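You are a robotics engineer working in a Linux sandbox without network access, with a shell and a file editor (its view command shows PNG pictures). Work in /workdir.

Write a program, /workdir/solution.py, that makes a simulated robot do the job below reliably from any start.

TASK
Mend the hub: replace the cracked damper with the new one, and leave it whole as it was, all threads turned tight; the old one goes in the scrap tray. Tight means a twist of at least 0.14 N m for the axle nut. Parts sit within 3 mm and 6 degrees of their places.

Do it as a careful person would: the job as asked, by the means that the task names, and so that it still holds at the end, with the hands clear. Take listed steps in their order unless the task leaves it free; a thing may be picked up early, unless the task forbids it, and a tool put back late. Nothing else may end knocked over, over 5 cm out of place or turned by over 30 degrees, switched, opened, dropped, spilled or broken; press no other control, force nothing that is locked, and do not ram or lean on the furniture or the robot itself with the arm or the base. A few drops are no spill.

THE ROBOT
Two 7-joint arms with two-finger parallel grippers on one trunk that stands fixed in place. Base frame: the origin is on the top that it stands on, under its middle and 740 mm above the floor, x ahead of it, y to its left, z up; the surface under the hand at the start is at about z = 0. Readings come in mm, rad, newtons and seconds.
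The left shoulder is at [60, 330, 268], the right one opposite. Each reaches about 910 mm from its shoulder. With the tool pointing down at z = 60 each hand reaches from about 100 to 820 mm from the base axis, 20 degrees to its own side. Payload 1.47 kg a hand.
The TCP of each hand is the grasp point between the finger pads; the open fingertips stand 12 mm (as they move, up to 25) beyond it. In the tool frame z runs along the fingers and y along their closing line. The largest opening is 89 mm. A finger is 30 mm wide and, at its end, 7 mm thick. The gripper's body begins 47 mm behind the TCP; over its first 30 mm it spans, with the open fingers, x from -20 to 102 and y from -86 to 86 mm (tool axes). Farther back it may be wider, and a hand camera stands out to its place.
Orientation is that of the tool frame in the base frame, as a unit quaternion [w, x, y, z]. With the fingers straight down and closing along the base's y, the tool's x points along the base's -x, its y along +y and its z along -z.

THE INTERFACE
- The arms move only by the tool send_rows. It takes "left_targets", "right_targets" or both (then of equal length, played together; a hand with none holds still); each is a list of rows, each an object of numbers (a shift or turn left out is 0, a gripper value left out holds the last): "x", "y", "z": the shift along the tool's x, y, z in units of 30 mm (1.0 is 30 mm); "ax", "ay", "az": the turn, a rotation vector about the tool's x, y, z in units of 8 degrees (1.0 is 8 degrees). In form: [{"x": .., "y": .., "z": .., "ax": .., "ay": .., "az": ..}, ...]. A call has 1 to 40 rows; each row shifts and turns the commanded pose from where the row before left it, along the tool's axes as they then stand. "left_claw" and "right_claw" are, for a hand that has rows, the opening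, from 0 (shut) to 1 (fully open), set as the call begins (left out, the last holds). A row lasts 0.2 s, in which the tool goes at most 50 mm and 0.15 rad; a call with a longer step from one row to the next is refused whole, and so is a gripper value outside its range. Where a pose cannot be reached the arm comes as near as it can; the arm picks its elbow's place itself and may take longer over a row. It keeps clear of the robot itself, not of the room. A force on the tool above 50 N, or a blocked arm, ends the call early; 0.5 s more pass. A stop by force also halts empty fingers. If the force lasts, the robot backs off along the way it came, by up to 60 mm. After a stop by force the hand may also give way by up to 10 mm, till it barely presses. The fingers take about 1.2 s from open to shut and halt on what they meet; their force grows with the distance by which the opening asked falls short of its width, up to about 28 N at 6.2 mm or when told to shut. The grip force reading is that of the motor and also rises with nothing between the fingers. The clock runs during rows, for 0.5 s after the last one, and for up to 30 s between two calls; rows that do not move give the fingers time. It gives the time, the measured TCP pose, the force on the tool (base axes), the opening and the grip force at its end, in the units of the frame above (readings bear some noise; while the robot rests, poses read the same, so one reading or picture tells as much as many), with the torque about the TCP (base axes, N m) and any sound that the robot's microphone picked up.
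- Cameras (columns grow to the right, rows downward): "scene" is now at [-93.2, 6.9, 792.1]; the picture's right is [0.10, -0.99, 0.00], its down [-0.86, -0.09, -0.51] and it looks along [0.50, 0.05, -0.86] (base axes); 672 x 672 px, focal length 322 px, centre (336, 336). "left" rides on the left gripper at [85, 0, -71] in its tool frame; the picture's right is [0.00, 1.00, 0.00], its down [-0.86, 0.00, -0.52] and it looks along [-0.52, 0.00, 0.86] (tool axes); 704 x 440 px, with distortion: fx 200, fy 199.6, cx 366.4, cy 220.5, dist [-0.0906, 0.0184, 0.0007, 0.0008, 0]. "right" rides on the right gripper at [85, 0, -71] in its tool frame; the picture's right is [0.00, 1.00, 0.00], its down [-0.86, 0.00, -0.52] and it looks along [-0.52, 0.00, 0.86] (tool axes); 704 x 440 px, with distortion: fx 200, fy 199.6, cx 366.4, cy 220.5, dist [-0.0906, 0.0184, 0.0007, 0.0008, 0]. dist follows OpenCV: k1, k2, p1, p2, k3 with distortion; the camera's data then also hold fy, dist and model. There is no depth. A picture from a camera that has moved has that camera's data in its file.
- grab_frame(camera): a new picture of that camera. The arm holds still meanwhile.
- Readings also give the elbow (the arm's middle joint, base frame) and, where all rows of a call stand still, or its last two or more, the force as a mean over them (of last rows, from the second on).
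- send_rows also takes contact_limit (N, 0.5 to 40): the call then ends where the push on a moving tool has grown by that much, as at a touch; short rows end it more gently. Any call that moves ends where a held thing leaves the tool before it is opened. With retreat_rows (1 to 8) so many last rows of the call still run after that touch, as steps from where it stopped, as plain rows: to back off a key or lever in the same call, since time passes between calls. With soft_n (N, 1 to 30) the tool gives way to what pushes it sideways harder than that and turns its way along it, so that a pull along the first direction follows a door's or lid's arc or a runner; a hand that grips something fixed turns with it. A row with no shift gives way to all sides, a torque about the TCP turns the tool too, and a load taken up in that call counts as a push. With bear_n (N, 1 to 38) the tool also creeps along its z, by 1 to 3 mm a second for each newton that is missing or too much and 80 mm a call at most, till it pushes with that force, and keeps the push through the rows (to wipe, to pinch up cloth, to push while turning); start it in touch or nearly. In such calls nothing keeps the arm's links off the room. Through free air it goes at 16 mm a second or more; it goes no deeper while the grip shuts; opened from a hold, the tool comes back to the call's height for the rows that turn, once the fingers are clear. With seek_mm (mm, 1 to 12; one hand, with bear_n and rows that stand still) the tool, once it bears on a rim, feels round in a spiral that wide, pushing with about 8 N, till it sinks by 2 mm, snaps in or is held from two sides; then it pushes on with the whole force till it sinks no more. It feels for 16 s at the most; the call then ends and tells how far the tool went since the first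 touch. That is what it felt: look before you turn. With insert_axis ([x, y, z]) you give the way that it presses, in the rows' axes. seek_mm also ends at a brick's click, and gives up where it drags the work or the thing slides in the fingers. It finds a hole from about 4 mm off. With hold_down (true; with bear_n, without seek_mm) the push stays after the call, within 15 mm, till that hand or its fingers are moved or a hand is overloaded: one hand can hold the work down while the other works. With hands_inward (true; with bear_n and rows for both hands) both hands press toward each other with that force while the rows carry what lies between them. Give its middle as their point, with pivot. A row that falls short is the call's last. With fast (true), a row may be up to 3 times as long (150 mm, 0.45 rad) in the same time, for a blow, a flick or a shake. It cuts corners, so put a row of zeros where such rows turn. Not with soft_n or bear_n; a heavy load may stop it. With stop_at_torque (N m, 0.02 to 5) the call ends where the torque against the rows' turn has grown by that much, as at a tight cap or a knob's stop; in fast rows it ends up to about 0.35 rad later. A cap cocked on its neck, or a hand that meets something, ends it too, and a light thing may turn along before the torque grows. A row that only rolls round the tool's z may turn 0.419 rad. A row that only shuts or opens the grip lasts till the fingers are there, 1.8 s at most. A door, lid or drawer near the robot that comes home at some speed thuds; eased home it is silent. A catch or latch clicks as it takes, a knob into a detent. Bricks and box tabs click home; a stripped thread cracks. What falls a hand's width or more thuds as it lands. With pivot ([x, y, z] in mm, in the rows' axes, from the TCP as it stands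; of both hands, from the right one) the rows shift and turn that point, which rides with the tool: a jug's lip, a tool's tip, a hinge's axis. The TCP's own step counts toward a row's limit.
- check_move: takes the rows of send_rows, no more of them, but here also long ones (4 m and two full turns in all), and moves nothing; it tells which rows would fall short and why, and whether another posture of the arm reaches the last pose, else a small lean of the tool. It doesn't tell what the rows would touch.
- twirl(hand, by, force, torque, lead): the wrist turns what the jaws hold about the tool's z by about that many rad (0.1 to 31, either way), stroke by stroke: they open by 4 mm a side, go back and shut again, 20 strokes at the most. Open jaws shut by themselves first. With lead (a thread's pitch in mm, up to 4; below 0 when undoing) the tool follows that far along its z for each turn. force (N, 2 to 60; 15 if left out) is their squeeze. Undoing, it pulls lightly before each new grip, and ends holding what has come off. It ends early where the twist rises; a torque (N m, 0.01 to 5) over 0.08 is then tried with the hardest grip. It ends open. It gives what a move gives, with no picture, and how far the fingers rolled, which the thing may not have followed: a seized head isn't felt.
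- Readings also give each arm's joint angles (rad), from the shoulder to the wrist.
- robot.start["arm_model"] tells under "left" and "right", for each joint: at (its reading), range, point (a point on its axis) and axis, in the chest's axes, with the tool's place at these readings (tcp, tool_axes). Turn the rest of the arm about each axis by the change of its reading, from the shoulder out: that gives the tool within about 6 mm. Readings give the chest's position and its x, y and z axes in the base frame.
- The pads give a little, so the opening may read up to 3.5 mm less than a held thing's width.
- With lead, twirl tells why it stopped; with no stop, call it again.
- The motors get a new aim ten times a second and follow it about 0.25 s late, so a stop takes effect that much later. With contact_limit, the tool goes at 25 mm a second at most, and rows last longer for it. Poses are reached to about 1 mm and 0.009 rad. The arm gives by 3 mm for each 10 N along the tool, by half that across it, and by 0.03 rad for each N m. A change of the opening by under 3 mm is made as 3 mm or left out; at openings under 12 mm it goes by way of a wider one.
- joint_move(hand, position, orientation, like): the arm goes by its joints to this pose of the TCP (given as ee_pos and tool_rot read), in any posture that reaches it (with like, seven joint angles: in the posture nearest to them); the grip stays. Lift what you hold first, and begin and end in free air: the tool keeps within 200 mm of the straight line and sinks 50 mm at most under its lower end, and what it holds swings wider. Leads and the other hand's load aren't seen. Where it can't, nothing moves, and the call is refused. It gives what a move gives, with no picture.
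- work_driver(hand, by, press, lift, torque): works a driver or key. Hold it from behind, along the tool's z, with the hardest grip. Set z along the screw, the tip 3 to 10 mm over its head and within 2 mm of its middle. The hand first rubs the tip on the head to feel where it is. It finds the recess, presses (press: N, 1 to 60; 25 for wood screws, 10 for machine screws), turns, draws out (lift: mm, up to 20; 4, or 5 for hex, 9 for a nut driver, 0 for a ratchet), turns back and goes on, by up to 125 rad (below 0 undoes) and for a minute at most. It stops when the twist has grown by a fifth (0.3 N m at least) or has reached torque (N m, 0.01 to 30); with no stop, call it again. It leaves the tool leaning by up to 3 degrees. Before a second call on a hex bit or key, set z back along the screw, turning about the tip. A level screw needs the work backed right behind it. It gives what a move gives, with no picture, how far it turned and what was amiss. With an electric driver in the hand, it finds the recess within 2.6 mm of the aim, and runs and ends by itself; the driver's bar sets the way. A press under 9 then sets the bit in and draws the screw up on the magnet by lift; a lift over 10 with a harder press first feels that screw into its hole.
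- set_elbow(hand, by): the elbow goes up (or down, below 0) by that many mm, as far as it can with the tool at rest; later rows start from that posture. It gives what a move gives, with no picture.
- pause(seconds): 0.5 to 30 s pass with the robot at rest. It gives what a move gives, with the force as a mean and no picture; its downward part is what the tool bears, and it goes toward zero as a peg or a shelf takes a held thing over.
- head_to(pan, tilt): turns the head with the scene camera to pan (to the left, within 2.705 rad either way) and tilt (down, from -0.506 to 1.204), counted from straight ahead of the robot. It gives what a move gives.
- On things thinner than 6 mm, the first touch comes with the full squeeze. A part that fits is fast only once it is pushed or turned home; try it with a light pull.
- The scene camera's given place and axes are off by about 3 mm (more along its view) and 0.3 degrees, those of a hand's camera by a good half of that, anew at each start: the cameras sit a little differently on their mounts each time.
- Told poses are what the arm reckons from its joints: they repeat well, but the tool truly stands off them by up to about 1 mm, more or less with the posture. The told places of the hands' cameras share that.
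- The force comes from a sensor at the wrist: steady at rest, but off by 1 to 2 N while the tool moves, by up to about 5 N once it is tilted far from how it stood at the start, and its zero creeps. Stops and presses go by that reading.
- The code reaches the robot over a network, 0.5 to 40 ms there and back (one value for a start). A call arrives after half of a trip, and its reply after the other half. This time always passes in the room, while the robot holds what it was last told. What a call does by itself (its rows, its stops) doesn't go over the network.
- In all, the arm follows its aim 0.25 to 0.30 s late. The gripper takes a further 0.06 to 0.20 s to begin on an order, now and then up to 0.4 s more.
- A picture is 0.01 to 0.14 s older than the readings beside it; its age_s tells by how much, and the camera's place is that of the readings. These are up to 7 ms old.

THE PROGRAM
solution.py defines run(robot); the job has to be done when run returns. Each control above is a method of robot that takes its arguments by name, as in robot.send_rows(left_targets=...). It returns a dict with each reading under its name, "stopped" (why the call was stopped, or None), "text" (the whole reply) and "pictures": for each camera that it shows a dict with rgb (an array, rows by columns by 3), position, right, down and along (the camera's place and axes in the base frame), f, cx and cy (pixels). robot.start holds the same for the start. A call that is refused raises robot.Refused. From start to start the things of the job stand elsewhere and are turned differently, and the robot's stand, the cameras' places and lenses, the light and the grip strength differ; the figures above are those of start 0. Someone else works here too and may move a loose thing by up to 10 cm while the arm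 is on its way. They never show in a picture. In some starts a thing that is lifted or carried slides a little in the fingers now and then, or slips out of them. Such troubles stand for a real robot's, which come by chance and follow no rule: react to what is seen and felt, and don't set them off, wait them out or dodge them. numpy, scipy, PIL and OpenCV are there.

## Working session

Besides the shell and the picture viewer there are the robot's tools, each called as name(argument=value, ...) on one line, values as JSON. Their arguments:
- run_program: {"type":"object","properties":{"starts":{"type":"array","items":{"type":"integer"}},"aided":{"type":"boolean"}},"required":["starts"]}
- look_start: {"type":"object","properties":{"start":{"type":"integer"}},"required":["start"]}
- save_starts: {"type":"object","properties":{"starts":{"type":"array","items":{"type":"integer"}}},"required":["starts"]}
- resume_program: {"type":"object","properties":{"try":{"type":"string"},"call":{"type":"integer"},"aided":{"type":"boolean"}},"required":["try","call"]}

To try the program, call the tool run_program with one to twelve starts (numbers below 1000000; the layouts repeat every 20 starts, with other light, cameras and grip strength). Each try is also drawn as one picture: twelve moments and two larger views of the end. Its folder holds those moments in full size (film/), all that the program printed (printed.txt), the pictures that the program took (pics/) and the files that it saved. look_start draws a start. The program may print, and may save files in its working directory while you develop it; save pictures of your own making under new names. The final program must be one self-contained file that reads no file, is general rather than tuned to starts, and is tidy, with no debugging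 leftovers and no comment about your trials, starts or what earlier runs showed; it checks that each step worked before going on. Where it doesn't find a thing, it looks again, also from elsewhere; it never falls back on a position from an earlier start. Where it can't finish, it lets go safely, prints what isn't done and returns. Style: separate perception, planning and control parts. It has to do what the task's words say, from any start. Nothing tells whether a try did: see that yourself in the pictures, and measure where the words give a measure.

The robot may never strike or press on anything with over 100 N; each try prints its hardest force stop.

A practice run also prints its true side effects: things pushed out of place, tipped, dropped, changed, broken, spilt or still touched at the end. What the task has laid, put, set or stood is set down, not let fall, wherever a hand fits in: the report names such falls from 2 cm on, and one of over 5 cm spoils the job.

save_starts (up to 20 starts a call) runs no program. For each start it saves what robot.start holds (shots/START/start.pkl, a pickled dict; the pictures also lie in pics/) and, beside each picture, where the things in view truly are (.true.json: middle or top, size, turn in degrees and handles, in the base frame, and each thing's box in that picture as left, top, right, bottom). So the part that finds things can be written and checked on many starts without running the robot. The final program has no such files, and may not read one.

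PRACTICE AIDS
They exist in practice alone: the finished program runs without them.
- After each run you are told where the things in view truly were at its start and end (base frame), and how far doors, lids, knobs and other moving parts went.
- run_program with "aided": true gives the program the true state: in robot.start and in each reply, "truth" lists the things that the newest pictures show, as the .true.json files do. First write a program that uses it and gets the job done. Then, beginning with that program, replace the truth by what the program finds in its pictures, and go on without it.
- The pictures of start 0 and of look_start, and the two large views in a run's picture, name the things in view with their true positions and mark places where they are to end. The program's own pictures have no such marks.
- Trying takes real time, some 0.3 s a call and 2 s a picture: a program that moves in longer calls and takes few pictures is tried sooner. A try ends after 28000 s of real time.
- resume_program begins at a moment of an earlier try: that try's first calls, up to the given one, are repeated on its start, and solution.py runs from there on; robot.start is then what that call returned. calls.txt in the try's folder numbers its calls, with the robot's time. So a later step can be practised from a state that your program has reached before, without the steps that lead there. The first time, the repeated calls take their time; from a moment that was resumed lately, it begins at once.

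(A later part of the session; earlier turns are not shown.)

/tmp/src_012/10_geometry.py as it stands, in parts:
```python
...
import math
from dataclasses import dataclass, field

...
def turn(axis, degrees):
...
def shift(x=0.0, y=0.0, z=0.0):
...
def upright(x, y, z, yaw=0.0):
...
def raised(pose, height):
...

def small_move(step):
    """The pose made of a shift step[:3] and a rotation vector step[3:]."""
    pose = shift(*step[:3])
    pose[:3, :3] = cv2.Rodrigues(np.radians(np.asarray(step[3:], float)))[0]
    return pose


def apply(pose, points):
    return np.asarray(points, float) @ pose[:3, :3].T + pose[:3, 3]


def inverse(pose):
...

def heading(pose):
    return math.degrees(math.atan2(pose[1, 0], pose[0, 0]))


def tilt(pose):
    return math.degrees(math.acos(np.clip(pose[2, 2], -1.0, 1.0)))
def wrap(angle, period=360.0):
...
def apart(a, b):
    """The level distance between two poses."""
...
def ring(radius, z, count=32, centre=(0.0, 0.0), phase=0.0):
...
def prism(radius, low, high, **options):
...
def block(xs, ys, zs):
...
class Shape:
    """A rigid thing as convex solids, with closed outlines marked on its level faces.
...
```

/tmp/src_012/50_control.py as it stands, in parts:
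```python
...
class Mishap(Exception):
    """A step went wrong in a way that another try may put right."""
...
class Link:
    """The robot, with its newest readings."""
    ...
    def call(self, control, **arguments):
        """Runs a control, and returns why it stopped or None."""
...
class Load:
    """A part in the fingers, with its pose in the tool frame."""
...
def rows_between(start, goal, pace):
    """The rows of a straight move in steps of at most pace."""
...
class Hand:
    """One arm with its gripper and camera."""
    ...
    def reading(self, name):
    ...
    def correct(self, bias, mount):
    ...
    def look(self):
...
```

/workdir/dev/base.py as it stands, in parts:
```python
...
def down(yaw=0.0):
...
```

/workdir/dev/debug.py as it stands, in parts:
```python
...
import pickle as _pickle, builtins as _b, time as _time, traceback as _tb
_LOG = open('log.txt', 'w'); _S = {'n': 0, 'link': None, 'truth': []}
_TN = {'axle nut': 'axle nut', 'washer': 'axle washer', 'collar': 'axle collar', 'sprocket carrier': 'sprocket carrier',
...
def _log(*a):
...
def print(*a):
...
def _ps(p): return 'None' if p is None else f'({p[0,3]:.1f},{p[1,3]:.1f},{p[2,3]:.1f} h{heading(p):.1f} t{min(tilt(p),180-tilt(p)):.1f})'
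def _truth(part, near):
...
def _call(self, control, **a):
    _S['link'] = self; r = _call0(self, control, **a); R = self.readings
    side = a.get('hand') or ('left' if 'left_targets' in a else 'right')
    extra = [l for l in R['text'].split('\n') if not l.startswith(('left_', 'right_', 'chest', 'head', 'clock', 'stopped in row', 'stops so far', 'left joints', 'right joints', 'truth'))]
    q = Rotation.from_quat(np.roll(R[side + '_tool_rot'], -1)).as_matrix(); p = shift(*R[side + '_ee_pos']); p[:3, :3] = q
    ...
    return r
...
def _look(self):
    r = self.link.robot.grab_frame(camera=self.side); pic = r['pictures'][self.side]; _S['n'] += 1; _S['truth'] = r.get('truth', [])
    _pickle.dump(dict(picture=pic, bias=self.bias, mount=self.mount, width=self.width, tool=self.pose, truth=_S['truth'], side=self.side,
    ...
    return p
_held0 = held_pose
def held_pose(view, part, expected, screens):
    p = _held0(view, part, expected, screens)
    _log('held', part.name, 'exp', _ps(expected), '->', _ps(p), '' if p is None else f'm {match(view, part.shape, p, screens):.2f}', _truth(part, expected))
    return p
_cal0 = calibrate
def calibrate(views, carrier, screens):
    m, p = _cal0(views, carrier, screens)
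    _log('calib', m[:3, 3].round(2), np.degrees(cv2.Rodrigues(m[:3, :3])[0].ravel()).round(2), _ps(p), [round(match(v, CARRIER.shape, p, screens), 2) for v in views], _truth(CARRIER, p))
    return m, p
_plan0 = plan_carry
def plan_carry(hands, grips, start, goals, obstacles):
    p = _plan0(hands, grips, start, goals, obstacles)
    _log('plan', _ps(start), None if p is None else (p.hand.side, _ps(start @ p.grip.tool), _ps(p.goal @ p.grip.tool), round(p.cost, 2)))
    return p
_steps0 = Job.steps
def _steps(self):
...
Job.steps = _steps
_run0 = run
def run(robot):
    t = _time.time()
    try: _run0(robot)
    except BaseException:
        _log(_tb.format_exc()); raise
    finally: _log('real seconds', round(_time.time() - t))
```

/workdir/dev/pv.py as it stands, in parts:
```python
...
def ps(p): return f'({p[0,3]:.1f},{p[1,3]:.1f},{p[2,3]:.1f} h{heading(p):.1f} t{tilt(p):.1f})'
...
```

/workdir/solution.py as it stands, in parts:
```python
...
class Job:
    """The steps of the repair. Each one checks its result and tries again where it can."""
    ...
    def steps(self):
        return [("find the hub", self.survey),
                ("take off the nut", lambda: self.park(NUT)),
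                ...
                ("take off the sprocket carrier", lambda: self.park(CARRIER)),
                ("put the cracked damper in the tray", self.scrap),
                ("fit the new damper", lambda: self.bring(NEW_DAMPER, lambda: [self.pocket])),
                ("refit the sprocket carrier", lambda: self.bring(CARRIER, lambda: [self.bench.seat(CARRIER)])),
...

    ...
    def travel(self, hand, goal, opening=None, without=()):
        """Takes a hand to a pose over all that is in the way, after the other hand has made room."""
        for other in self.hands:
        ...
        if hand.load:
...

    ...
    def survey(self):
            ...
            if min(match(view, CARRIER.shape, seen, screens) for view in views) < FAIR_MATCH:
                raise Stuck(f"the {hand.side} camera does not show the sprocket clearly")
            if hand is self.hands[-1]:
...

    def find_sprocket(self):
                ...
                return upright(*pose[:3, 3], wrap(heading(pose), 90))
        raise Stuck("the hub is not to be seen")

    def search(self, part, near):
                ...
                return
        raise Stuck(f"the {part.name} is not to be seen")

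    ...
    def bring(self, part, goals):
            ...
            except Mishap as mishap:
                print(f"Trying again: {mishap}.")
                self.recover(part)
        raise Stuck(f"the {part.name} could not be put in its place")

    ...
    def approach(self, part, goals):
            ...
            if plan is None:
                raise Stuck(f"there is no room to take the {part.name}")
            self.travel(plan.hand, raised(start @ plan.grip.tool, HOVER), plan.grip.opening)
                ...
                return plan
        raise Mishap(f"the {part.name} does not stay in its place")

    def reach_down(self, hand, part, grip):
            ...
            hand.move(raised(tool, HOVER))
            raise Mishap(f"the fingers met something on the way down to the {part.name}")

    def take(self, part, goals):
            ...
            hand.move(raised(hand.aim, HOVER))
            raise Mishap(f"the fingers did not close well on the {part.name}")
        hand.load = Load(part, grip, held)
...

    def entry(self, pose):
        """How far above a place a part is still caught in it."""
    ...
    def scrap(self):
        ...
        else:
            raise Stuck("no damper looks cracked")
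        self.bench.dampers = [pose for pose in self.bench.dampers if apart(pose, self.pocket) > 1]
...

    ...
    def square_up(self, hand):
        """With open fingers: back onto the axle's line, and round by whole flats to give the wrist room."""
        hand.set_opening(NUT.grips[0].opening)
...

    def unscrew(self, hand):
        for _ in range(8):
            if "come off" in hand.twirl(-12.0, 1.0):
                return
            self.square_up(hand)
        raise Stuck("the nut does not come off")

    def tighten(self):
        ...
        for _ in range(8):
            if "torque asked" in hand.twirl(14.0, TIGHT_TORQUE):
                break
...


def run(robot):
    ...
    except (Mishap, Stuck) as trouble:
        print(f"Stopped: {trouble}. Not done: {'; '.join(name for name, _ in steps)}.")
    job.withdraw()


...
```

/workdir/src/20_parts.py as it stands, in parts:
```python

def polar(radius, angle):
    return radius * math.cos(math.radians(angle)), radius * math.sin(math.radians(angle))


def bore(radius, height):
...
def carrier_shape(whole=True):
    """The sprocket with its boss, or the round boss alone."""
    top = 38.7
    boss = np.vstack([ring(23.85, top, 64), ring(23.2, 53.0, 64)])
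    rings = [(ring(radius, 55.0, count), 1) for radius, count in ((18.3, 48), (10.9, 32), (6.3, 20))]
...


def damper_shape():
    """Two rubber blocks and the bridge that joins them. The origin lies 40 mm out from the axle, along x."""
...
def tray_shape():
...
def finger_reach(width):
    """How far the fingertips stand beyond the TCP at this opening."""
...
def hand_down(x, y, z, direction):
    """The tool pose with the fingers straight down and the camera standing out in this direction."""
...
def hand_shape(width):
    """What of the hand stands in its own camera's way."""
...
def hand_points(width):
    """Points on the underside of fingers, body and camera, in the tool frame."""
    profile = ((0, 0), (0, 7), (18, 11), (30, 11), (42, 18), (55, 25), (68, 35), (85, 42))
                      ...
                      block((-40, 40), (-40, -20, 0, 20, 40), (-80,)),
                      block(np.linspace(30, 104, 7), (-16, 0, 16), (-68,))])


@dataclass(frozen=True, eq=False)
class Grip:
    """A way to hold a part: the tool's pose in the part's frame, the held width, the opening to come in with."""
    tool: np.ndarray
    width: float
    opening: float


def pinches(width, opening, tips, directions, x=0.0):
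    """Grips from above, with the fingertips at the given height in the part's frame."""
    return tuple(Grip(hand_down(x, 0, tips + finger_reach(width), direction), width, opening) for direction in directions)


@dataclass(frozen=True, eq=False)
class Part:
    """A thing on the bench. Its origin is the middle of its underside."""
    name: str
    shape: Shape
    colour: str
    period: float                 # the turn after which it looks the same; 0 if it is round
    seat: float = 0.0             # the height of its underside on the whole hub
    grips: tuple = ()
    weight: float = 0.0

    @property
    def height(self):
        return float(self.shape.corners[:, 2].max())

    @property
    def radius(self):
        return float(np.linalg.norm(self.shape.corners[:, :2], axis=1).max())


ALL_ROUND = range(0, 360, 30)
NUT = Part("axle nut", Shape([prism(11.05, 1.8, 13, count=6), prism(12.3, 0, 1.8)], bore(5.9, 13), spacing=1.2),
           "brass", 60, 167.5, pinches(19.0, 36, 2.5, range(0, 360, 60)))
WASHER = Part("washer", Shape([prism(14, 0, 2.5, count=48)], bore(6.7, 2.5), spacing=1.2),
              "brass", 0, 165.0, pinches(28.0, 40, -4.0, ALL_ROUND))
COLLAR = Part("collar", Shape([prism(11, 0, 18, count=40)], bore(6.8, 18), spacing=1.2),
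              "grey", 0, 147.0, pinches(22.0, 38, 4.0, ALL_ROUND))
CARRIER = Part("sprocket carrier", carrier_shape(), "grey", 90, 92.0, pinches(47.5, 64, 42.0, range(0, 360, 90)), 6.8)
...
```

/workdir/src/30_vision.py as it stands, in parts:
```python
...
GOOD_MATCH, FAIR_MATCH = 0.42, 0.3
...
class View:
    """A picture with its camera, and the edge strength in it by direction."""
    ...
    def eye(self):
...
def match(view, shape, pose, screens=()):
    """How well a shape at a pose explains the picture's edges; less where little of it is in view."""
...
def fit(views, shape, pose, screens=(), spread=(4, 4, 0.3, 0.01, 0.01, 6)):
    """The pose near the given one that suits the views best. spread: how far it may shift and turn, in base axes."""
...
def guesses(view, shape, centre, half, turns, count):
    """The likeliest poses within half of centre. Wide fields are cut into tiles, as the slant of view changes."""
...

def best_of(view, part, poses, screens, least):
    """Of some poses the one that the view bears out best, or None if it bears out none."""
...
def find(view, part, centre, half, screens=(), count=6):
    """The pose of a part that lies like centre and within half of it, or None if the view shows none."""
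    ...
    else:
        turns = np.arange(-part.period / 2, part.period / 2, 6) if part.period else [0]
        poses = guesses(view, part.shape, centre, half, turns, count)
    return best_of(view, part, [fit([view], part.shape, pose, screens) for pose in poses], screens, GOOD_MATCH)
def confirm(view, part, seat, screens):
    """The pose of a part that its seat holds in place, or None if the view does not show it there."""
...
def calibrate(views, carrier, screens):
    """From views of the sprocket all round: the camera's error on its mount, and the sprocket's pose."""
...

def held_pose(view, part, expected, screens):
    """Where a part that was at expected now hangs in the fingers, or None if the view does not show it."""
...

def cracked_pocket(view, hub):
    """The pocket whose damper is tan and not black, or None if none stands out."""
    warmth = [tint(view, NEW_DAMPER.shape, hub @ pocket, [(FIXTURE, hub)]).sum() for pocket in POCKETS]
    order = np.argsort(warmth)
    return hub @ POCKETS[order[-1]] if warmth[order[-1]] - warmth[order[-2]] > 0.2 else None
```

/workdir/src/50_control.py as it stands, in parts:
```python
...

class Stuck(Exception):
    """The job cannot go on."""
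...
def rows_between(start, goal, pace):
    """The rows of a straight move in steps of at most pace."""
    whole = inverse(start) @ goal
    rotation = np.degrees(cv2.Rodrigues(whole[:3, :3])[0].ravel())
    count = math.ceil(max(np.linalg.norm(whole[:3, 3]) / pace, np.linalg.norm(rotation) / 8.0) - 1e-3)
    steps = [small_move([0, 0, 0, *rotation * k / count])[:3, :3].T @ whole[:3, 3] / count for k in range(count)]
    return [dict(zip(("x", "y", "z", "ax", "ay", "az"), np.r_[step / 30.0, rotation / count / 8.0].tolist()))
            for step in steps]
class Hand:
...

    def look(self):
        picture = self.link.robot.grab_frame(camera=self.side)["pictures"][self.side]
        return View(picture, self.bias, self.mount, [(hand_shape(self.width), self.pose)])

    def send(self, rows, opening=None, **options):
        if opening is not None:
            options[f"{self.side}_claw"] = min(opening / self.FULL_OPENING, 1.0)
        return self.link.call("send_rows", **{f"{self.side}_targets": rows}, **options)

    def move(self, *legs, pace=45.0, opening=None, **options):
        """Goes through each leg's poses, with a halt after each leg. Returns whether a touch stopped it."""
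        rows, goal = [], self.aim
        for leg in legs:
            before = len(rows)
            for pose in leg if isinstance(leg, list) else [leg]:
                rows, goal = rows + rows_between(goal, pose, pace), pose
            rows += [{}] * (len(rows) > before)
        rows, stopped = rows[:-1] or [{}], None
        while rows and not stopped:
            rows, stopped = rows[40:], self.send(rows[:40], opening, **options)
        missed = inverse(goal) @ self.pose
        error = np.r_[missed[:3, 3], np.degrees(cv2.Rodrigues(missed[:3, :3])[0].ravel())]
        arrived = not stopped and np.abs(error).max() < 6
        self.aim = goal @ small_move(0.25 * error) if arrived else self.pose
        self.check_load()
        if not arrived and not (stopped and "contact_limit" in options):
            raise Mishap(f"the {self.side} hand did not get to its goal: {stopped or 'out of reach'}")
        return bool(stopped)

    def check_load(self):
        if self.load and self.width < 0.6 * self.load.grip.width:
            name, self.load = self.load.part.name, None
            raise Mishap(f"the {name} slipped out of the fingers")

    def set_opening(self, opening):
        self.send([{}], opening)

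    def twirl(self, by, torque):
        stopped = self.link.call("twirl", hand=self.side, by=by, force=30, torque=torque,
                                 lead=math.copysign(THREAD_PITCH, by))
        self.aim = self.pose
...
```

```bash
cd /workdir && python3 - <<'E'
p='src/10_geometry.py'; s=open(p).read()
s=s.replace('''def small_move(step):''','''def backed(tool, distance):
    """A tool pose drawn back along its fingers."""
    return tool @ shift(z=-distance)


def small_move(step):''')
s=s.replace('''def apply(pose, points):''','''def step_between(start, goal):
    """The step that small_move turns into the way from start to goal."""
    way = inverse(start) @ goal
    return np.r_[way[:3, 3], np.degrees(Rotation.from_matrix(way[:3, :3]).as_rotvec())]


def apply(pose, points):''')
s=s.replace('''def heading(pose):
    return math.degrees(math.atan2(pose[1, 0], pose[0, 0]))
''','''def heading(pose):
    """The turn about the vertical of a pose whose z points more or less up or down."""
    up = math.copysign(1.0, pose[2, 2])
    return math.degrees(math.atan2(pose[1, 0] - up * pose[0, 1], pose[0, 0] + up * pose[1, 1]))
''')
open(p,'w').write(s)

p='src/20_parts.py'; s=open(p).read()
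s=s.replace('''    """Points on the underside of fingers, body and camera, in the tool frame."""''','''    """Points on the outside of fingers, body, camera and wrist, in the tool frame."""''')
s=s.replace('''                      block(np.linspace(30, 104, 7), (-16, 0, 16), (-68,))])''','''                      block(np.linspace(30, 104, 7), (-16, 0, 16), (-68,)),
                      *(ring(50, -back, 8) for back in range(120, 300, 40))])''')
a=s.index('@dataclass(frozen=True, eq=False)\nclass Grip'); s=s[:a]+'''@dataclass(frozen=True, eq=False)
class Grip:
    """A way to hold a part: the tool's pose in the part's frame, the held width, the opening to come in with."""
    tool: np.ndarray
    width: float
    opening: float
    drawback: float = 0.0


def pinches(width, opening, tips, directions, x=0.0, drawback=0.0):
    """Grips from above, with the fingertips at the given height in the part's frame."""
    return tuple(Grip(hand_down(x, 0, tips + finger_reach(width), direction), width, opening, drawback)
                 for direction in directions)


def pinches_round(width, opening, frames, depths):
    """Grips that close along the y of a frame and come from all round it, the tips so deep past its origin."""
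    return tuple(Grip(frame @ turn("y", angle) @ turn("z", flip) @ shift(z=depth - finger_reach(width)),
                      width, opening, 0.5 + (max(depths) - depth) / 10)
                 for frame in frames for angle in range(0, 360, 15) for flip in (0, 180) for depth in depths)


def diameters(height, step):
    return [upright(0, 0, height, angle) for angle in range(0, 180, step)]


@dataclass(frozen=True, eq=False)
class Part:
    """A thing on the bench. Its origin is the middle of its underside."""
    name: str
    shape: Shape
    colour: str
    period: float                 # the turn after which it looks the same; 0 if it is round
    seat: float = 0.0             # the height of its underside on the whole hub
    grips: tuple = ()             # the grips with which it can be fitted
    spare_grips: tuple = ()       # further grips, for where it lies awkwardly
    tumbles: tuple = ()           # turns onto the other faces on which it can rest
    weight: float = 0.0

    @property
    def height(self):
        return float(self.shape.corners[:, 2].max())

    @property
    def radius(self):
        return float(np.linalg.norm(self.shape.corners[:, :2], axis=1).max())

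    def middle(self, pose):
        return apply(pose, (0.0, 0.0, self.height / 2))

    def resting(self, attitude):
        """Its pose when it lies on the level z = 0 in this attitude, its middle over the origin."""
        return shift(*-self.middle(attitude)[:2], -apply(attitude, self.shape.corners)[:, 2].min()) @ attitude


ALL_ROUND = range(0, 360, 30)
LEVEL, UPSIDE_DOWN = np.eye(4), turn("x", 180)
NUT = Part("axle nut", Shape([prism(10.95, 1.8, 13, count=6), prism(12.2, 0, 1.8)], bore(5.9, 13), spacing=1.2),
           "brass", 60, 167.5, pinches(19.0, 36, 2.5, range(0, 360, 60)),
           pinches_round(19.0, 38, diameters(7, 60), (0, 2.5, 5)), (turn("y", 96), turn("x", 103), UPSIDE_DOWN))
WASHER = Part("washer", Shape([prism(13.95, 0, 2.5, count=48)], bore(6.7, 2.5), spacing=1.2), "brass", 0, 165.0,
              pinches(28.0, 40, -4.0, ALL_ROUND) + pinches(28.0, 34, 0.2, ALL_ROUND, drawback=2.0))
COLLAR = Part("collar", Shape([prism(10.9, 0, 18, count=40)], bore(6.8, 18), spacing=1.2),
              "grey", 0, 147.0, pinches(22.0, 38, 4.0, ALL_ROUND),
              pinches_round(22.0, 38, diameters(9, 15), (0, 4)), (turn("y", 90),))
CARRIER = Part("sprocket carrier", carrier_shape(), "grey", 90, 92.0, pinches(47.5, 64, 40.5, range(0, 360, 90)),
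               weight=6.8)
NEW_DAMPER = Part("new damper", damper_shape(), "grey", 360, 88.0, pinches(70.0, 81, 16.0, (0, 180), x=14.0),
                  pinches_round(70.0, 84, [shift(4, 0, 12)], (-3, 3, 9))
                  + pinches_round(34.0, 50, [upright(0, 0, 12, 90)], (-4, 2, 8))
                  + pinches_round(24.0, 40, [shift(2, 0, 12) @ turn("x", 90)], (0, 10)),
                  (turn("y", -90), turn("y", 90), turn("x", 90) @ turn("z", 45), turn("x", -90) @ turn("z", -45),
                   UPSIDE_DOWN))
OLD_DAMPER = replace(NEW_DAMPER, name="cracked damper", colour="tan")
TRAY = Part("scrap tray", tray_shape(), "red", 180)
REST = Part("washer rest", Shape([block((-25, 25), (-3, 3), (0, 7))]), "tan", 180)
BOSS = carrier_shape(whole=False)

# The hub on its block, and the board. Their frame lies on the bench under the axle, with x away from the robot.
BOARD_TOP, BLOCK_TOP, RIM_TOP, AXLE_TOP = 12.0, 34.5, 103.0, 184.0
BOARD_X, BOARD_Y = (-82.0, 218.0), (-400.0, 400.0)
REST_PLACE = shift(48, -332, BOARD_TOP)
TRAY_FLOOR = 4.0
THREAD_PITCH, THREAD_START = 1.25, 174.5
POCKETS = [upright(0, 0, NEW_DAMPER.seat, angle) @ shift(40) for angle in range(45, 360, 90)]
HUB = Shape([block((-79.7, 79.7), (-79.7, 79.7), (BOARD_TOP, BLOCK_TOP))],
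            [(ring(radius, z, 64), 1) for radius, z in ((74.1, 86.8), (25.5, 107.0), (15.9, 107.0))],
            [prism(74, BLOCK_TOP, 86.7), prism(63.5, 86.7, RIM_TOP), prism(25.4, RIM_TOP, 106.9),
             prism(6.0, RIM_TOP, AXLE_TOP, count=12)], spacing=2.5)
'''
s=s.replace('''    top = 38.7
    boss''','''    top = SPROCKET_TOP
    boss''').replace('''def polar(radius, angle):''','''SPROCKET_TOP = 38.7


def polar(radius, angle):''')
open(p,'w').write(s)
p='src/10_geometry.py'; s=open(p).read()
s=s.replace("from dataclasses import dataclass, field","from dataclasses import dataclass, replace"); open(p,'w').write(s)

p='src/30_vision.py'; s=open(p).read()
s=s.replace("FIXTURE","HUB")
s=s.replace('''        turns = np.arange(-part.period / 2, part.period / 2, 6) if part.period else [0]
        poses = guesses(view, part.shape, centre, half, turns, count)''','''        poses = guesses(view, part.shape, centre, half, turns_of(part, centre, 6), count)''')
s=s.replace('''def best_of(''','''def turns_of(part, pose, step):
    """The turns about the vertical that give a part lying like pose all its different looks."""
    period = part.period if abs(pose[2, 2]) > 0.99 else 360
    return np.arange(-period / 2, period / 2, step) if period else [0]


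def best_of(''')
a=s.index('def held_pose('); b=s.index('def cracked_pocket(')
s=s[:a]+'''def held_pose(view, part, tool, held, screens):
    """A part's pose in the tool frame, from where it was held last. It may have slid or swung in the fingers."""
    expected = tool @ held
    firm = fit([view], part.shape, expected, screens, (1.0, 1.0, 0.1, 0.1, 0.1, 0.7))
    seeds = [raised(expected, -slide) for slide in (-4, 0, 3, 6, 9, 12)]
    seeds += [tool @ shift(*held[:3, 3]) @ turn("y", swing) @ shift(*-held[:3, 3]) @ held for swing in (-24, -12, 12, 24)]
    loose = max((fit([view], part.shape, seed, screens, (1.5, 1.5, 3, 4, 4, 1.5)) for seed in seeds),
                key=lambda pose: match(view, part.shape, pose, screens))
    step = step_between(firm, loose)
    moved = abs(step[2]) > 2.2 or np.linalg.norm(step[3:5]) > 5
    pose = loose if moved and match(view, part.shape, loose, screens) > match(view, part.shape, firm, screens) + 0.03 else firm
    return inverse(tool) @ pose if match(view, part.shape, pose, screens) > FAIR_MATCH else None


def hub_pose(view, hub, covered, screens):
    """The hub's pose near the given one, or None. When it is covered, its sprocket stands in for it."""
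    shape, height = (CARRIER.shape, CARRIER.seat) if covered else (HUB, 0.0)
    pose = fit([view], shape, raised(hub, height), screens, (3, 3, 0.1, 0.01, 0.01, 2))
    if match(view, shape, pose, screens) < GOOD_MATCH:
        return None
    return upright(*pose[:2, 3], 0.0, heading(hub if covered else pose))


'''+s[b:]
s=s.replace('''    """The pocket whose damper is tan and not black, or None if none stands out."""''','''    """The pocket (hub frame) whose damper is tan and not black, or None if none stands out."""''')
s=s.replace("return hub @ POCKETS[order[-1]] if","return POCKETS[order[-1]] if")
open(p,'w').write(s)
E
cat > src/40_planning.py <<'E'


# ======================================================================================
# Planning
# ======================================================================================

NEAREST, FARTHEST, MOST_TWIST, MOST_LEAN, WRIST = 140.0, 705.0, 165.0, 64.0, 250.0
PARKING = {NUT: (160, -45), COLLAR: (160, 15), CARRIER: (55, -185)}
SPARE_ROOM = ((140, -130), (150, 60), (130, 150))


class Obstacle:
    """All the room under some points: their level outline, up to the highest of them."""

    def __init__(self, points, passable=True):
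        self.sides = ConvexHull(points[:, :2]).equations
        self.top = float(points[:, 2].max())
        self.passable = passable

    def distances(self, points):
        return (points[:, :2] @ self.sides[:, :2].T + self.sides[:, 2]).max(axis=1)

    def gap(self, points):
        """The room left by the points. Height counts fourfold, as the hand feels its way down."""
        return float(np.maximum(self.distances(points), 4 * (points[:, 2] - self.top)).min())


class Bench:
    """What is known of the bench: where the hub stands, and where each thing was last seen."""

    def __init__(self, hub, shoulders):
        self.board = self.hub = hub
        self.places = {part: self.seat(part) for part in (NUT, WASHER, COLLAR, CARRIER)}
        self.places[REST] = hub @ REST_PLACE
        self.missing = {TRAY: hub @ shift(70, 280), NEW_DAMPER: hub @ shift(20, 170)}
        self.fallen = set()
        self.full_pockets = list(POCKETS)
        around = (block(BOARD_X, BOARD_Y, (BOARD_TOP,)), block((-900, 900), (-900, 900), (0,)),
                  block((BOARD_X[1] + 10, 500), (-500, 0), (270,)), block((-150, 300), (BOARD_Y[1] + 20, 700), (150,)))
        self.surroundings = [Obstacle(apply(hub, points)) for points in around]
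        self.surroundings += [Obstacle(ring(radius, top, centre=centre), passable=False) for centre, radius, top
                              in [((10, 0), 55, 600), *((shoulder[:2], 63, 330) for shoulder in shoulders)]]

    def seat(self, part):
        return raised(self.hub, part.seat)

    def on_axle(self, pose):
        return apart(pose, self.hub) < 5 and CARRIER.seat - 5 < pose[2, 3] < AXLE_TOP and pose[2, 2] > 0

    def in_pocket(self, pose):
        steps = [np.abs(step_between(self.hub @ pocket, pose)) for pocket in POCKETS]
        return any(step[:3].max() < 3.5 and step[3:].max() < 6 for step in steps)

    def seated(self, pose):
        return self.on_axle(pose) or self.in_pocket(pose)

    @property
    def covered(self):
        return CARRIER in self.places and np.abs(step_between(self.seat(CARRIER), self.places[CARRIER])[:3]).max() < 3

    def move_hub(self, hub):
        self.places.update({part: hub @ inverse(self.hub) @ pose for part, pose in self.places.items() if self.seated(pose)})
        self.hub = hub

    def note(self, part, pose):
        self.places[part] = pose
        self.missing.pop(part, None)
        self.fallen.discard(part)

    def lose(self, part, near, fallen):
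        self.places.pop(part, None)
        self.missing[part] = near
        if fallen:
            self.fallen.add(part)

    def things(self, without=()):
        """The shape and pose of the hub and of all that lies on and around it."""
        things = [] if HUB in without else [(HUB, self.hub)]
        things += [(NEW_DAMPER.shape, self.hub @ pocket) for pocket in self.full_pockets]
        return things + [(part.shape, pose) for part, pose in self.places.items() if part not in without]

    def obstacles(self, without=()):
        return self.surroundings + [Obstacle(apply(pose, hull.points))
                                    for shape, pose in self.things(without) for hull in shape.hulls]

    def free_spot(self, part, wish, room=25.0):
        """The place on the board nearest to wish (board frame) with that much room round the part."""
        edge = part.radius + 10
        spots = block(*(np.arange(low + edge, high - edge, 5) for low, high in (BOARD_X, BOARD_Y)), (BOARD_TOP,))
        gaps = np.min([obstacle.distances(apply(self.board, spots))
                       for obstacle in self.obstacles([part]) if obstacle.top > BOARD_TOP + 1], axis=0)
        cost = np.linalg.norm(spots[:, :2] - wish, axis=1) + 30 * np.maximum(part.radius + room - gaps, 0)
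        return self.board @ shift(*spots[cost.argmin()])

    def clearance(self, part, pose):
        """How far a part has to rise to come free of a place."""
        if self.on_axle(pose):
            return AXLE_TOP - pose[2, 3]
        return 25.0 if apply(pose, part.shape.corners)[:, 2].min() > BOARD_TOP + 2 else 5.0


def all_round(pose, step=30):
    """The pose turned about the vertical in steps."""
    return [shift(*pose[:3, 3]) @ turn("z", angle) @ shift(*-pose[:3, 3]) @ pose for angle in range(0, 360, step)]


def bearing(shoulder, pose):
    return math.degrees(math.atan2(pose[1, 3] - shoulder[1], pose[0, 3] - shoulder[0]))


def awkwardness(shoulder, tool, widths, obstacles):
    """How tight a tool pose is for the arm and among the obstacles; infinite if it cannot be had."""
    wrist, lean = backed(tool, WRIST), 180 - tilt(tool)
    reach = float(np.linalg.norm(wrist[:2, 3] - shoulder[:2]))
    twist = abs(wrap(heading(tool) - bearing(shoulder, wrist)))
    margins = [(FARTHEST - reach) / 4, (reach - NEAREST) / 4, (MOST_TWIST - twist) / 2, 2 * (MOST_LEAN - lean)]
    if min(margins) <= 0:
        return math.inf
    points = apply(tool, np.vstack([hand_points(width) for width in widths]))
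    for obstacle in obstacles:
        margins.append(obstacle.gap(points))
        if margins[-1] <= 0:
            return math.inf
    return float(np.exp(-np.array(margins) / 6).sum()) + twist / 3000 + reach / 5000 + lean / 100


@dataclass
class Plan:
    """Which hand takes a part with which grip, and a function that lists where the part may go."""
    hand: "Hand"
    grip: Grip
    goals: callable
    cost: float


def easiest_goal(hand, grip, tool, held, goals, obstacles):
    """The cost and pose of the easiest goal for a part that is held like this by a hand now at tool."""
    def cost(goal):
        end = goal @ inverse(held)
        return (awkwardness(hand.shoulder, end, (grip.width, grip.opening), obstacles)
                + abs(wrap(heading(end) - heading(tool))) / 3000)

    return min(((cost(goal), goal) for goal in goals), key=lambda entry: entry[0])


def plan_carry(hands, grips, start, goals, obstacles):
    """The easiest plan by which to take a part from start to one of the poses that goals() lists, or None."""
    beginnings = [(grip.drawback + awkwardness(hand.shoulder, start @ grip.tool, (grip.width, grip.opening), obstacles),
                   hand, grip) for hand in hands for grip in grips]
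    best, poses = Plan(None, None, goals, math.inf), goals()
    for first, hand, grip in sorted(beginnings, key=lambda entry: entry[0]):
        if first < best.cost:
            cost = first + easiest_goal(hand, grip, start @ grip.tool, inverse(grip.tool), poses, obstacles)[0]
            best = min(best, Plan(hand, grip, goals, cost), key=lambda plan: plan.cost)
    return best if best.hand else None


def spare_places(bench, part, attitude):
    """A function that lists poses in this attitude on free parts of the board."""
    return lambda: [bench.free_spot(part, wish) @ pose for wish in SPARE_ROOM for pose in all_round(part.resting(attitude))]


def plan_relay(hands, bench, part):
    """A plan that moves an awkwardly lying part to a free place, as nearly upright as one grip can turn it."""
    start = bench.places[part]
    for attitude in (LEVEL, *part.tumbles):
        if tilt(attitude) < max(tilt(start) - 45, 1):
            plan = plan_carry(hands, part.grips + part.spare_grips, start, spare_places(bench, part, attitude),
                              bench.obstacles([part]))
            if plan:
                return plan
    return None


def viewpoints(hands, target, height, back, obstacles):
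    """Hands and tool poses that look down on a place from all round it, the easiest first."""
    views = [(hand, hand_down(*target[:2, 3], height, direction) @ shift(-back)) for hand in hands for direction in ALL_ROUND]
    rated = [(awkwardness(hand.shoulder, tool, [hand.FULL_OPENING], obstacles), hand, tool) for hand, tool in views]
    return [(hand, tool) for cost, hand, tool in sorted(rated, key=lambda entry: entry[0]) if cost < math.inf]


def route(hand, goal, points, obstacles):
    """Legs of tool poses up, across and down to the goal that keep the points (tool frame) over the obstacles.

    The hand turns the way round that keeps its last joint within its range.
    """
    start = hand.aim
    swing = wrap(bearing(hand.shoulder, backed(goal, WRIST)) - bearing(hand.shoulder, backed(start, WRIST)))
    spin = wrap(hand.twist + heading(goal) - heading(start) - swing) - hand.twist + swing
    leans = [step_between(hand_down(*pose[:3, 3], heading(pose)), pose) for pose in (start, goal)]

    def between(share, height):
        return (hand_down(*(start[:2, 3] + share * (goal[:2, 3] - start[:2, 3])), height, heading(start) + share * spin)
                @ small_move((1 - share) * leans[0] + share * leans[1]))

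    swept = np.vstack([apply(between(share, 0.0), points) for share in np.linspace(0, 1, 25)])
    height = BOARD_TOP + 25 - swept[:, 2].min()
    for obstacle in obstacles:
        near = obstacle.distances(swept) < 15
        if obstacle.passable and near.any():
            height = max(height, obstacle.top + 15 - swept[near, 2].min())
    first, last = max(start[2, 3], height), max(goal[2, 3], height)
    shares = np.linspace(0, 1, math.ceil(max(abs(spin) / 150, np.linalg.norm(leans) / 20)) + 2)[1:]
    return [between(0, first)], [between(share, first + share * (last - first)) for share in shares], [goal]
E
python3 - <<'E'
p='/workdir/src/50_control.py'; s=open(p).read()
s=s.replace('''class Stuck(Exception):''','''class Slip(Mishap):
    """A part has left the fingers."""

    def __init__(self, part, pose):
        super().__init__(f"the {part.name} slipped out of the fingers")
        self.part, self.pose = part, pose


class Stuck(Exception):''')
s=s.replace('''    whole = inverse(start) @ goal
    rotation = np.degrees(cv2.Rodrigues(whole[:3, :3])[0].ravel())
    count = math.ceil(max(np.linalg.norm(whole[:3, 3]) / pace, np.linalg.norm(rotation) / 8.0) - 1e-3)
    steps = [small_move([0, 0, 0, *rotation * k / count])[:3, :3].T @ whole[:3, 3] / count for k in range(count)]
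''','''    way, rotation = np.split(step_between(start, goal), 2)
    count = math.ceil(max(np.linalg.norm(way) / pace, np.linalg.norm(rotation) / 8.0) - 1e-3)
    steps = [small_move([0, 0, 0, *rotation * k / count])[:3, :3].T @ way / count for k in range(count)]
''')
a=s.index('    def look(self):'); s=s[:a]+'''    def look(self):
        picture = self.link.robot.grab_frame(camera=self.side)["pictures"][self.side]
        return View(picture, self.bias, self.mount, [(hand_shape(self.width), self.pose)])

    def send(self, rows, opening=None, **options):
        if opening is not None:
            options[f"{self.side}_claw"] = min(opening / self.FULL_OPENING, 1.0)
        stopped = self.link.call("send_rows", **{f"{self.side}_targets": rows}, **options)
        if self.load and (self.width < 0.7 * self.load.grip.width or "left the tool" in (stopped or "")):
            load, self.load, self.aim = self.load, None, self.pose
            self.set_opening(load.grip.opening)
            raise Slip(load.part, self.pose @ load.pose)
        return stopped

    def move(self, *legs, pace=45.0, opening=None, **options):
        """Goes through each leg's poses, with a halt after each leg. Returns whether a touch stopped it."""
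        rows, goal = [], self.aim
        for leg in legs:
            before = len(rows)
            for pose in leg if isinstance(leg, list) else [leg]:
                rows, goal = rows + rows_between(goal, pose, pace), pose
            rows += [{}] * (len(rows) > before)
        rows, stopped = rows[:-1] or [{}], None
        while rows and not stopped:
            rows, stopped = rows[40:], self.send(rows[:40], opening, **options)
        error = step_between(goal, self.pose)
        arrived = not stopped and np.abs(error).max() < 6
        self.aim = goal @ small_move(0.25 * error) if arrived else self.pose
        if not arrived and not (stopped and "contact_limit" in options):
            raise Mishap(f"the {self.side} hand did not get to its goal: {stopped or 'out of reach'}")
        return bool(stopped)

    def set_opening(self, opening):
        self.send([{}], opening)

    def raise_elbow(self):
        """Brings an elbow that has swung aside back up, clear of the room."""
        elbow = wrap(bearing(self.shoulder, shift(*self.reading("elbow"))) - bearing(self.shoulder, self.pose))
        if abs(math.sin(math.radians(elbow))) * np.linalg.norm(self.reading("elbow")[:2] - self.shoulder[:2]) > 75:
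            self.link.call("set_elbow", hand=self.side, by=200)
            self.aim = self.pose

    def seek(self):
        """Presses the held part on, feeling round for its fit."""
        self.send([{}] * 3, bear_n=8, seek_mm=3)
        self.aim = self.pose

    def twirl(self, by, torque):
        stopped = self.link.call("twirl", hand=self.side, by=by, force=30, torque=torque,
                                 lead=math.copysign(THREAD_PITCH, by))
        self.aim = self.pose
        return stopped or ""
'''
open(p,'w').write(s)
E
cat > src/60_job.py <<'E'


HOVER, LOOKOUT = 45.0, 225.0
TIGHT_TORQUE = 0.25
NUDGES = [upright(x, y, 0, angle) for x, y, angle
          in ((0, 0, 0), (0.8, 0, 0), (-0.8, 0, 1.5), (0, 0, -1.5), (0, 1, 3), (0, -1, -3))]


class Worker:
    """Finds parts, takes them and puts them down. Each skill checks its result and tries again where it can."""

    def __init__(self, robot):
        link = Link(robot)
        self.hands = [Hand(link, side) for side in ("right", "left")]
        self.bench = None

    # ---- moving about

    def travel(self, hand, goal, opening=None):
        """Takes a hand to a pose over all that is in the way, after the other hand has made room."""
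        for other in self.hands:
            if other is not hand and apart(other.pose, other.rest_pose) > 30 and apart(goal, hand.rest_pose) > 30:
                self.travel(other, other.rest_pose)
        hand.raise_elbow()
        points = np.vstack([hand_points(width) for width in (hand.width, opening or hand.width)])
        if hand.load:
            points, opening = np.vstack([points, apply(hand.load.pose, hand.load.part.shape.corners[::3])]), None
        obstacles = self.bench.obstacles() if self.bench else []
        hand.move(*route(hand, goal, points, obstacles), pace=32.0 if hand.load else 45.0, opening=opening)

    def free_hands(self):
        """The hands that may go and look: a hand with a load keeps the field to itself."""
        return [hand for hand in self.hands if hand.load] or self.hands

    # ---- looking

    def survey(self):
        """Finds the hub, and learns from views all round it how each camera sits on its hand."""
        carrier = self.find_sprocket()
        self.bench = Bench(raised(carrier, -carrier[2, 3]), [hand.shoulder for hand in self.hands])
        for hand in reversed(self.hands):
            views, facing = [], bearing(hand.shoulder, carrier)
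            for turned, back, height in ((0, 0, 300), (110, 0, 215), (0, 85, 215), (-110, 0, 215), (0, 0, 215)):
                self.travel(hand, hand_down(*carrier[:2, 3], height, facing + turned) @ shift(-back), hand.FULL_OPENING)
                views.append(hand.look())
            screens = self.bench.things([CARRIER])
            mount, seen = calibrate(views, carrier, screens)
            if min(match(view, CARRIER.shape, seen, screens) for view in views) < FAIR_MATCH:
                raise Stuck(f"the {hand.side} camera does not show the sprocket clearly")
            if hand is self.hands[-1]:
                carrier = upright(*seen[:2, 3], CARRIER.seat, heading(seen))
                self.bench = Bench(raised(carrier, -CARRIER.seat), [hand.shoulder for hand in self.hands])
            hand.correct(shift(*(carrier - seen)[:3, 3]), mount)

    def find_sprocket(self):
        right, left = self.hands
        for hand, y in ((right, None), (left, None), (right, -130), (right, -330), (left, 100), (left, 300)):
            if y is not None:
                self.travel(hand, hand_down(300, y, 340, bearing(hand.shoulder, shift(300, y))))
            pose = find(hand.look(), CARRIER, shift(330, hand.pose[1, 3] / 2, CARRIER.seat), 330)
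            if pose is not None:
                return upright(*pose[:3, 3], wrap(heading(pose), 90))
        raise Stuck("the hub is not to be seen")

    def look_down(self, target, back=40.0, hands=None):
        """A view of a place from high above it, or None if no hand gets there."""
        height = LOOKOUT + 40 * any(hand.load for hand in self.hands)
        for hand, tool in viewpoints(hands or self.free_hands(), target, height, back, self.bench.obstacles())[:1]:
            self.travel(hand, tool, hand.FULL_OPENING)
            return hand.look()
        return None

    def see_hub(self, view, screens=()):
        """Notes where the hub stands, if the view shows it well."""
        bench = self.bench
        hub = hub_pose(view, bench.hub, bench.covered, [*bench.things([HUB, CARRIER] if bench.covered else [HUB]), *screens])
        if hub is not None:
            bench.move_hub(hub)

    def search(self, part):
        """Looks for a missing part from above, first where it was and then over all the board."""
        bench, near = self.bench, self.bench.missing[part]
        spots = [bench.board @ shift(x, y) for x in (-20, 160) for y in (-300, -120, 120, 300)]
        for spot in [near, *sorted(spots, key=lambda spot: apart(spot, near))]:
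            view = self.look_down(spot)
            pose = view and find(view, part, upright(*spot[:2, 3], BOARD_TOP), 220, bench.things(), count=10)
            if pose is not None:
                bench.note(part, pose)
                return
        raise Stuck(f"the {part.name} is not to be seen")

    def see_again(self, view, part, screens=()):
        """Notes where a part now is. Returns how far that is from its last place: infinite if it is missing."""
        bench = self.bench
        screens = [*bench.things([part]), *screens]
        if bench.seated(bench.places[part]):
            self.see_hub(view)
            expected = bench.places[part]
            pose = confirm(view, part, expected, [*bench.things([part])])
        else:
            expected = bench.places[part]
            pose = find(view, part, expected, 30, screens, count=4)
        if pose is None:
            bench.lose(part, expected, fallen=False)
            return math.inf
        bench.note(part, pose)
        return max(apart(pose, expected), abs(step_between(expected, pose)[5]) / 2 if part.period else 0.0)

    # ---- taking

    def bring(self, part, goals, grips=None, host=None):
        """Takes a part from wherever it is to one of the poses that goals() lists, on or in host."""
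        for _ in range(10):
            try:
                plan = self.approach(part, goals, grips or part.grips)
                self.take(part, plan)
                self.put(plan.hand, plan.goals, host if plan.goals is goals else None)
                if plan.goals is goals:
                    return
            except Mishap as mishap:
                print(f"Trying again: {mishap}.")
                self.recover(mishap)
        raise Stuck(f"the {part.name} could not be put in its place")

    def recover(self, mishap):
        """After a mishap: empties the hands, and looks whether the hub has moved."""
        if isinstance(mishap, Slip):
            self.bench.lose(mishap.part, mishap.pose, fallen=True)
        self.set_down()
        self.see_hub(self.look_down(self.bench.hub, back=85))

    def set_down(self):
        for hand in self.hands:
            if hand.load:
                part = hand.load.part
                try:
                    self.put(hand, spare_places(self.bench, part, LEVEL))
                except Slip as slip:
                    self.bench.lose(part, slip.pose, fallen=True)

    def approach(self, part, goals, grips):
        """Brings a hand close over a part that lies still, ready to take it. Returns the plan."""
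        bench = self.bench
        for _ in range(8):
            if part in bench.missing:
                self.search(part)
            plan = (plan_carry(self.hands, grips, bench.places[part], goals, bench.obstacles([part]))
                    or plan_relay(self.hands, bench, part))
            if plan is None:
                raise Stuck(f"there is no room to take the {part.name}")
            hand = plan.hand
            self.travel(hand, backed(bench.places[part] @ plan.grip.tool, HOVER), plan.grip.opening)
            if self.see_again(hand.look(), part) < 8:
                hand.move(backed(bench.places[part] @ plan.grip.tool, HOVER - 8))
                if self.see_again(hand.look(), part) < 1.5:
                    return plan
        raise Mishap(f"the {part.name} does not stay in its place")

    def reach_down(self, part, plan):
        hand, tool = plan.hand, self.bench.places[part] @ plan.grip.tool
        hand.move(tool, pace=5, contact_limit=6)
        if np.linalg.norm(step_between(tool, hand.pose)[:3]) > 2.5:
            hand.move(backed(tool, HOVER))
            raise Mishap(f"the fingers met something on the way down to the {part.name}")

    def take(self, part, plan):
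        hand, grip, start = plan.hand, plan.grip, self.bench.places[part]
        self.reach_down(part, plan)
        if part is NUT and self.bench.on_axle(start):
            self.unscrew(hand)
            held = inverse(grip.tool)
        else:
            hand.set_opening(0)
            held = inverse(hand.pose) @ start
            held[1, 3] = inverse(grip.tool)[1, 3]
        if not -4 < hand.width - grip.width < 6:
            hand.set_opening(grip.opening)
            hand.move(backed(hand.aim, HOVER))
            raise Mishap(f"the fingers did not close well on the {part.name}")
        hand.load = Load(part, grip, held)
        self.bench.places.pop(part)
        hand.move(raised(hand.aim, self.bench.clearance(part, start) + 12), pace=8)

    # ---- putting

    def put(self, hand, goals, host=None):
        """Sets the held part down at one of the poses that goals() lists, and looks that it is there."""
        part = hand.load.part
        for nudge in NUDGES:
            goal = self.line_up(hand, goals, host)
            if self.lower(hand, goal @ nudge):
                break
        else:
            raise Mishap(f"the {part.name} does not go into its place")
        opening, hand.load = hand.load.grip.opening, None
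        hand.set_opening(opening)
        self.bench.note(part, goal)
        hand.move(backed(hand.aim, HOVER), pace=15)
        if self.see_again(hand.look(), part) == math.inf:
            self.bench.fallen.add(part)
            raise Mishap(f"the {part.name} does not lie as it was put")

    def line_up(self, hand, goals, host):
        """Brings the held part over its easiest goal, and looks at both again. Returns the goal."""
        bench, load = self.bench, hand.load
        for _ in range(5):
            if host in bench.missing:
                self.search(host)
            poses = goals()
            cost, goal = easiest_goal(hand, load.grip, hand.pose, load.pose, poses, bench.obstacles())
            if cost == math.inf:
                raise Mishap(f"the {load.part.name} cannot be put down as it is held")
            self.travel(hand, raised(goal, bench.clearance(load.part, goal) + 16) @ inverse(load.pose))
            view = hand.look()
            held = held_pose(view, load.part, hand.pose, load.pose, bench.things())
            load.pose = load.pose if held is None else held
            screens = [(load.part.shape, hand.pose @ load.pose)]
            if bench.seated(goal):
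                self.see_hub(view, screens)
            if host is None or self.see_again(view, host, screens) < 5:
                return min(goals(), key=lambda pose: np.linalg.norm(step_between(goal, pose)))
        raise Mishap(f"the {host.name} does not stay in its place")

    def lower(self, hand, goal):
        """Lowers the held part till it touches. Returns whether it is home; if not, it is lifted again."""
        bench, part = self.bench, hand.load.part
        tool = goal @ inverse(hand.load.pose)
        clear = raised(tool, bench.clearance(part, goal) + 6)
        hand.move(clear)
        hand.move(raised(tool, -8), pace=3, contact_limit=part.weight + 4)
        for _ in range(3):
            if bench.on_axle(goal) and hand.pose[2, 3] > tool[2, 3] + 2:
                hand.seek()
        if hand.pose[2, 3] < tool[2, 3] + (4 if bench.seated(goal) else 10):
            return True
        hand.move(raised(hand.aim, clear[2, 3] + 10 - hand.aim[2, 3]), pace=8)
        return False

    # ---- the nut

    def square_up(self, hand):
        """With open fingers: back onto the axle's line, and round by whole flats to give the wrist room."""
        hand.set_opening(NUT.grips[0].opening)
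        hand.move([hand_down(*self.bench.hub[:2, 3], hand.pose[2, 3], heading(hand.pose) - share * 60 * round(hand.twist / 60))
                   for share in (0.5, 1.0)])

    def unscrew(self, hand):
        for _ in range(8):
            if "come off" in hand.twirl(-12.0, 1.0):
                return
            self.square_up(hand)
        raise Stuck("the nut does not come off")

    def screw_down(self, hand):
        """Turns the nut on. Returns whether its twist rose to the tight torque."""
        for _ in range(5):
            if "torque asked" in hand.twirl(14.0, TIGHT_TORQUE):
                return True
            self.square_up(hand)
        return False

    def withdraw(self):
        for hand in self.hands:
            self.travel(hand, hand.rest_pose)


class Repair(Worker):
    """The steps of the job."""

    def __init__(self, robot):
        super().__init__(robot)
        self.pocket = None

    def steps(self):
        return [("find the hub", self.survey),
                *((f"take off the {part.name}", partial(self.park, part)) for part in (NUT, WASHER, COLLAR, CARRIER)),
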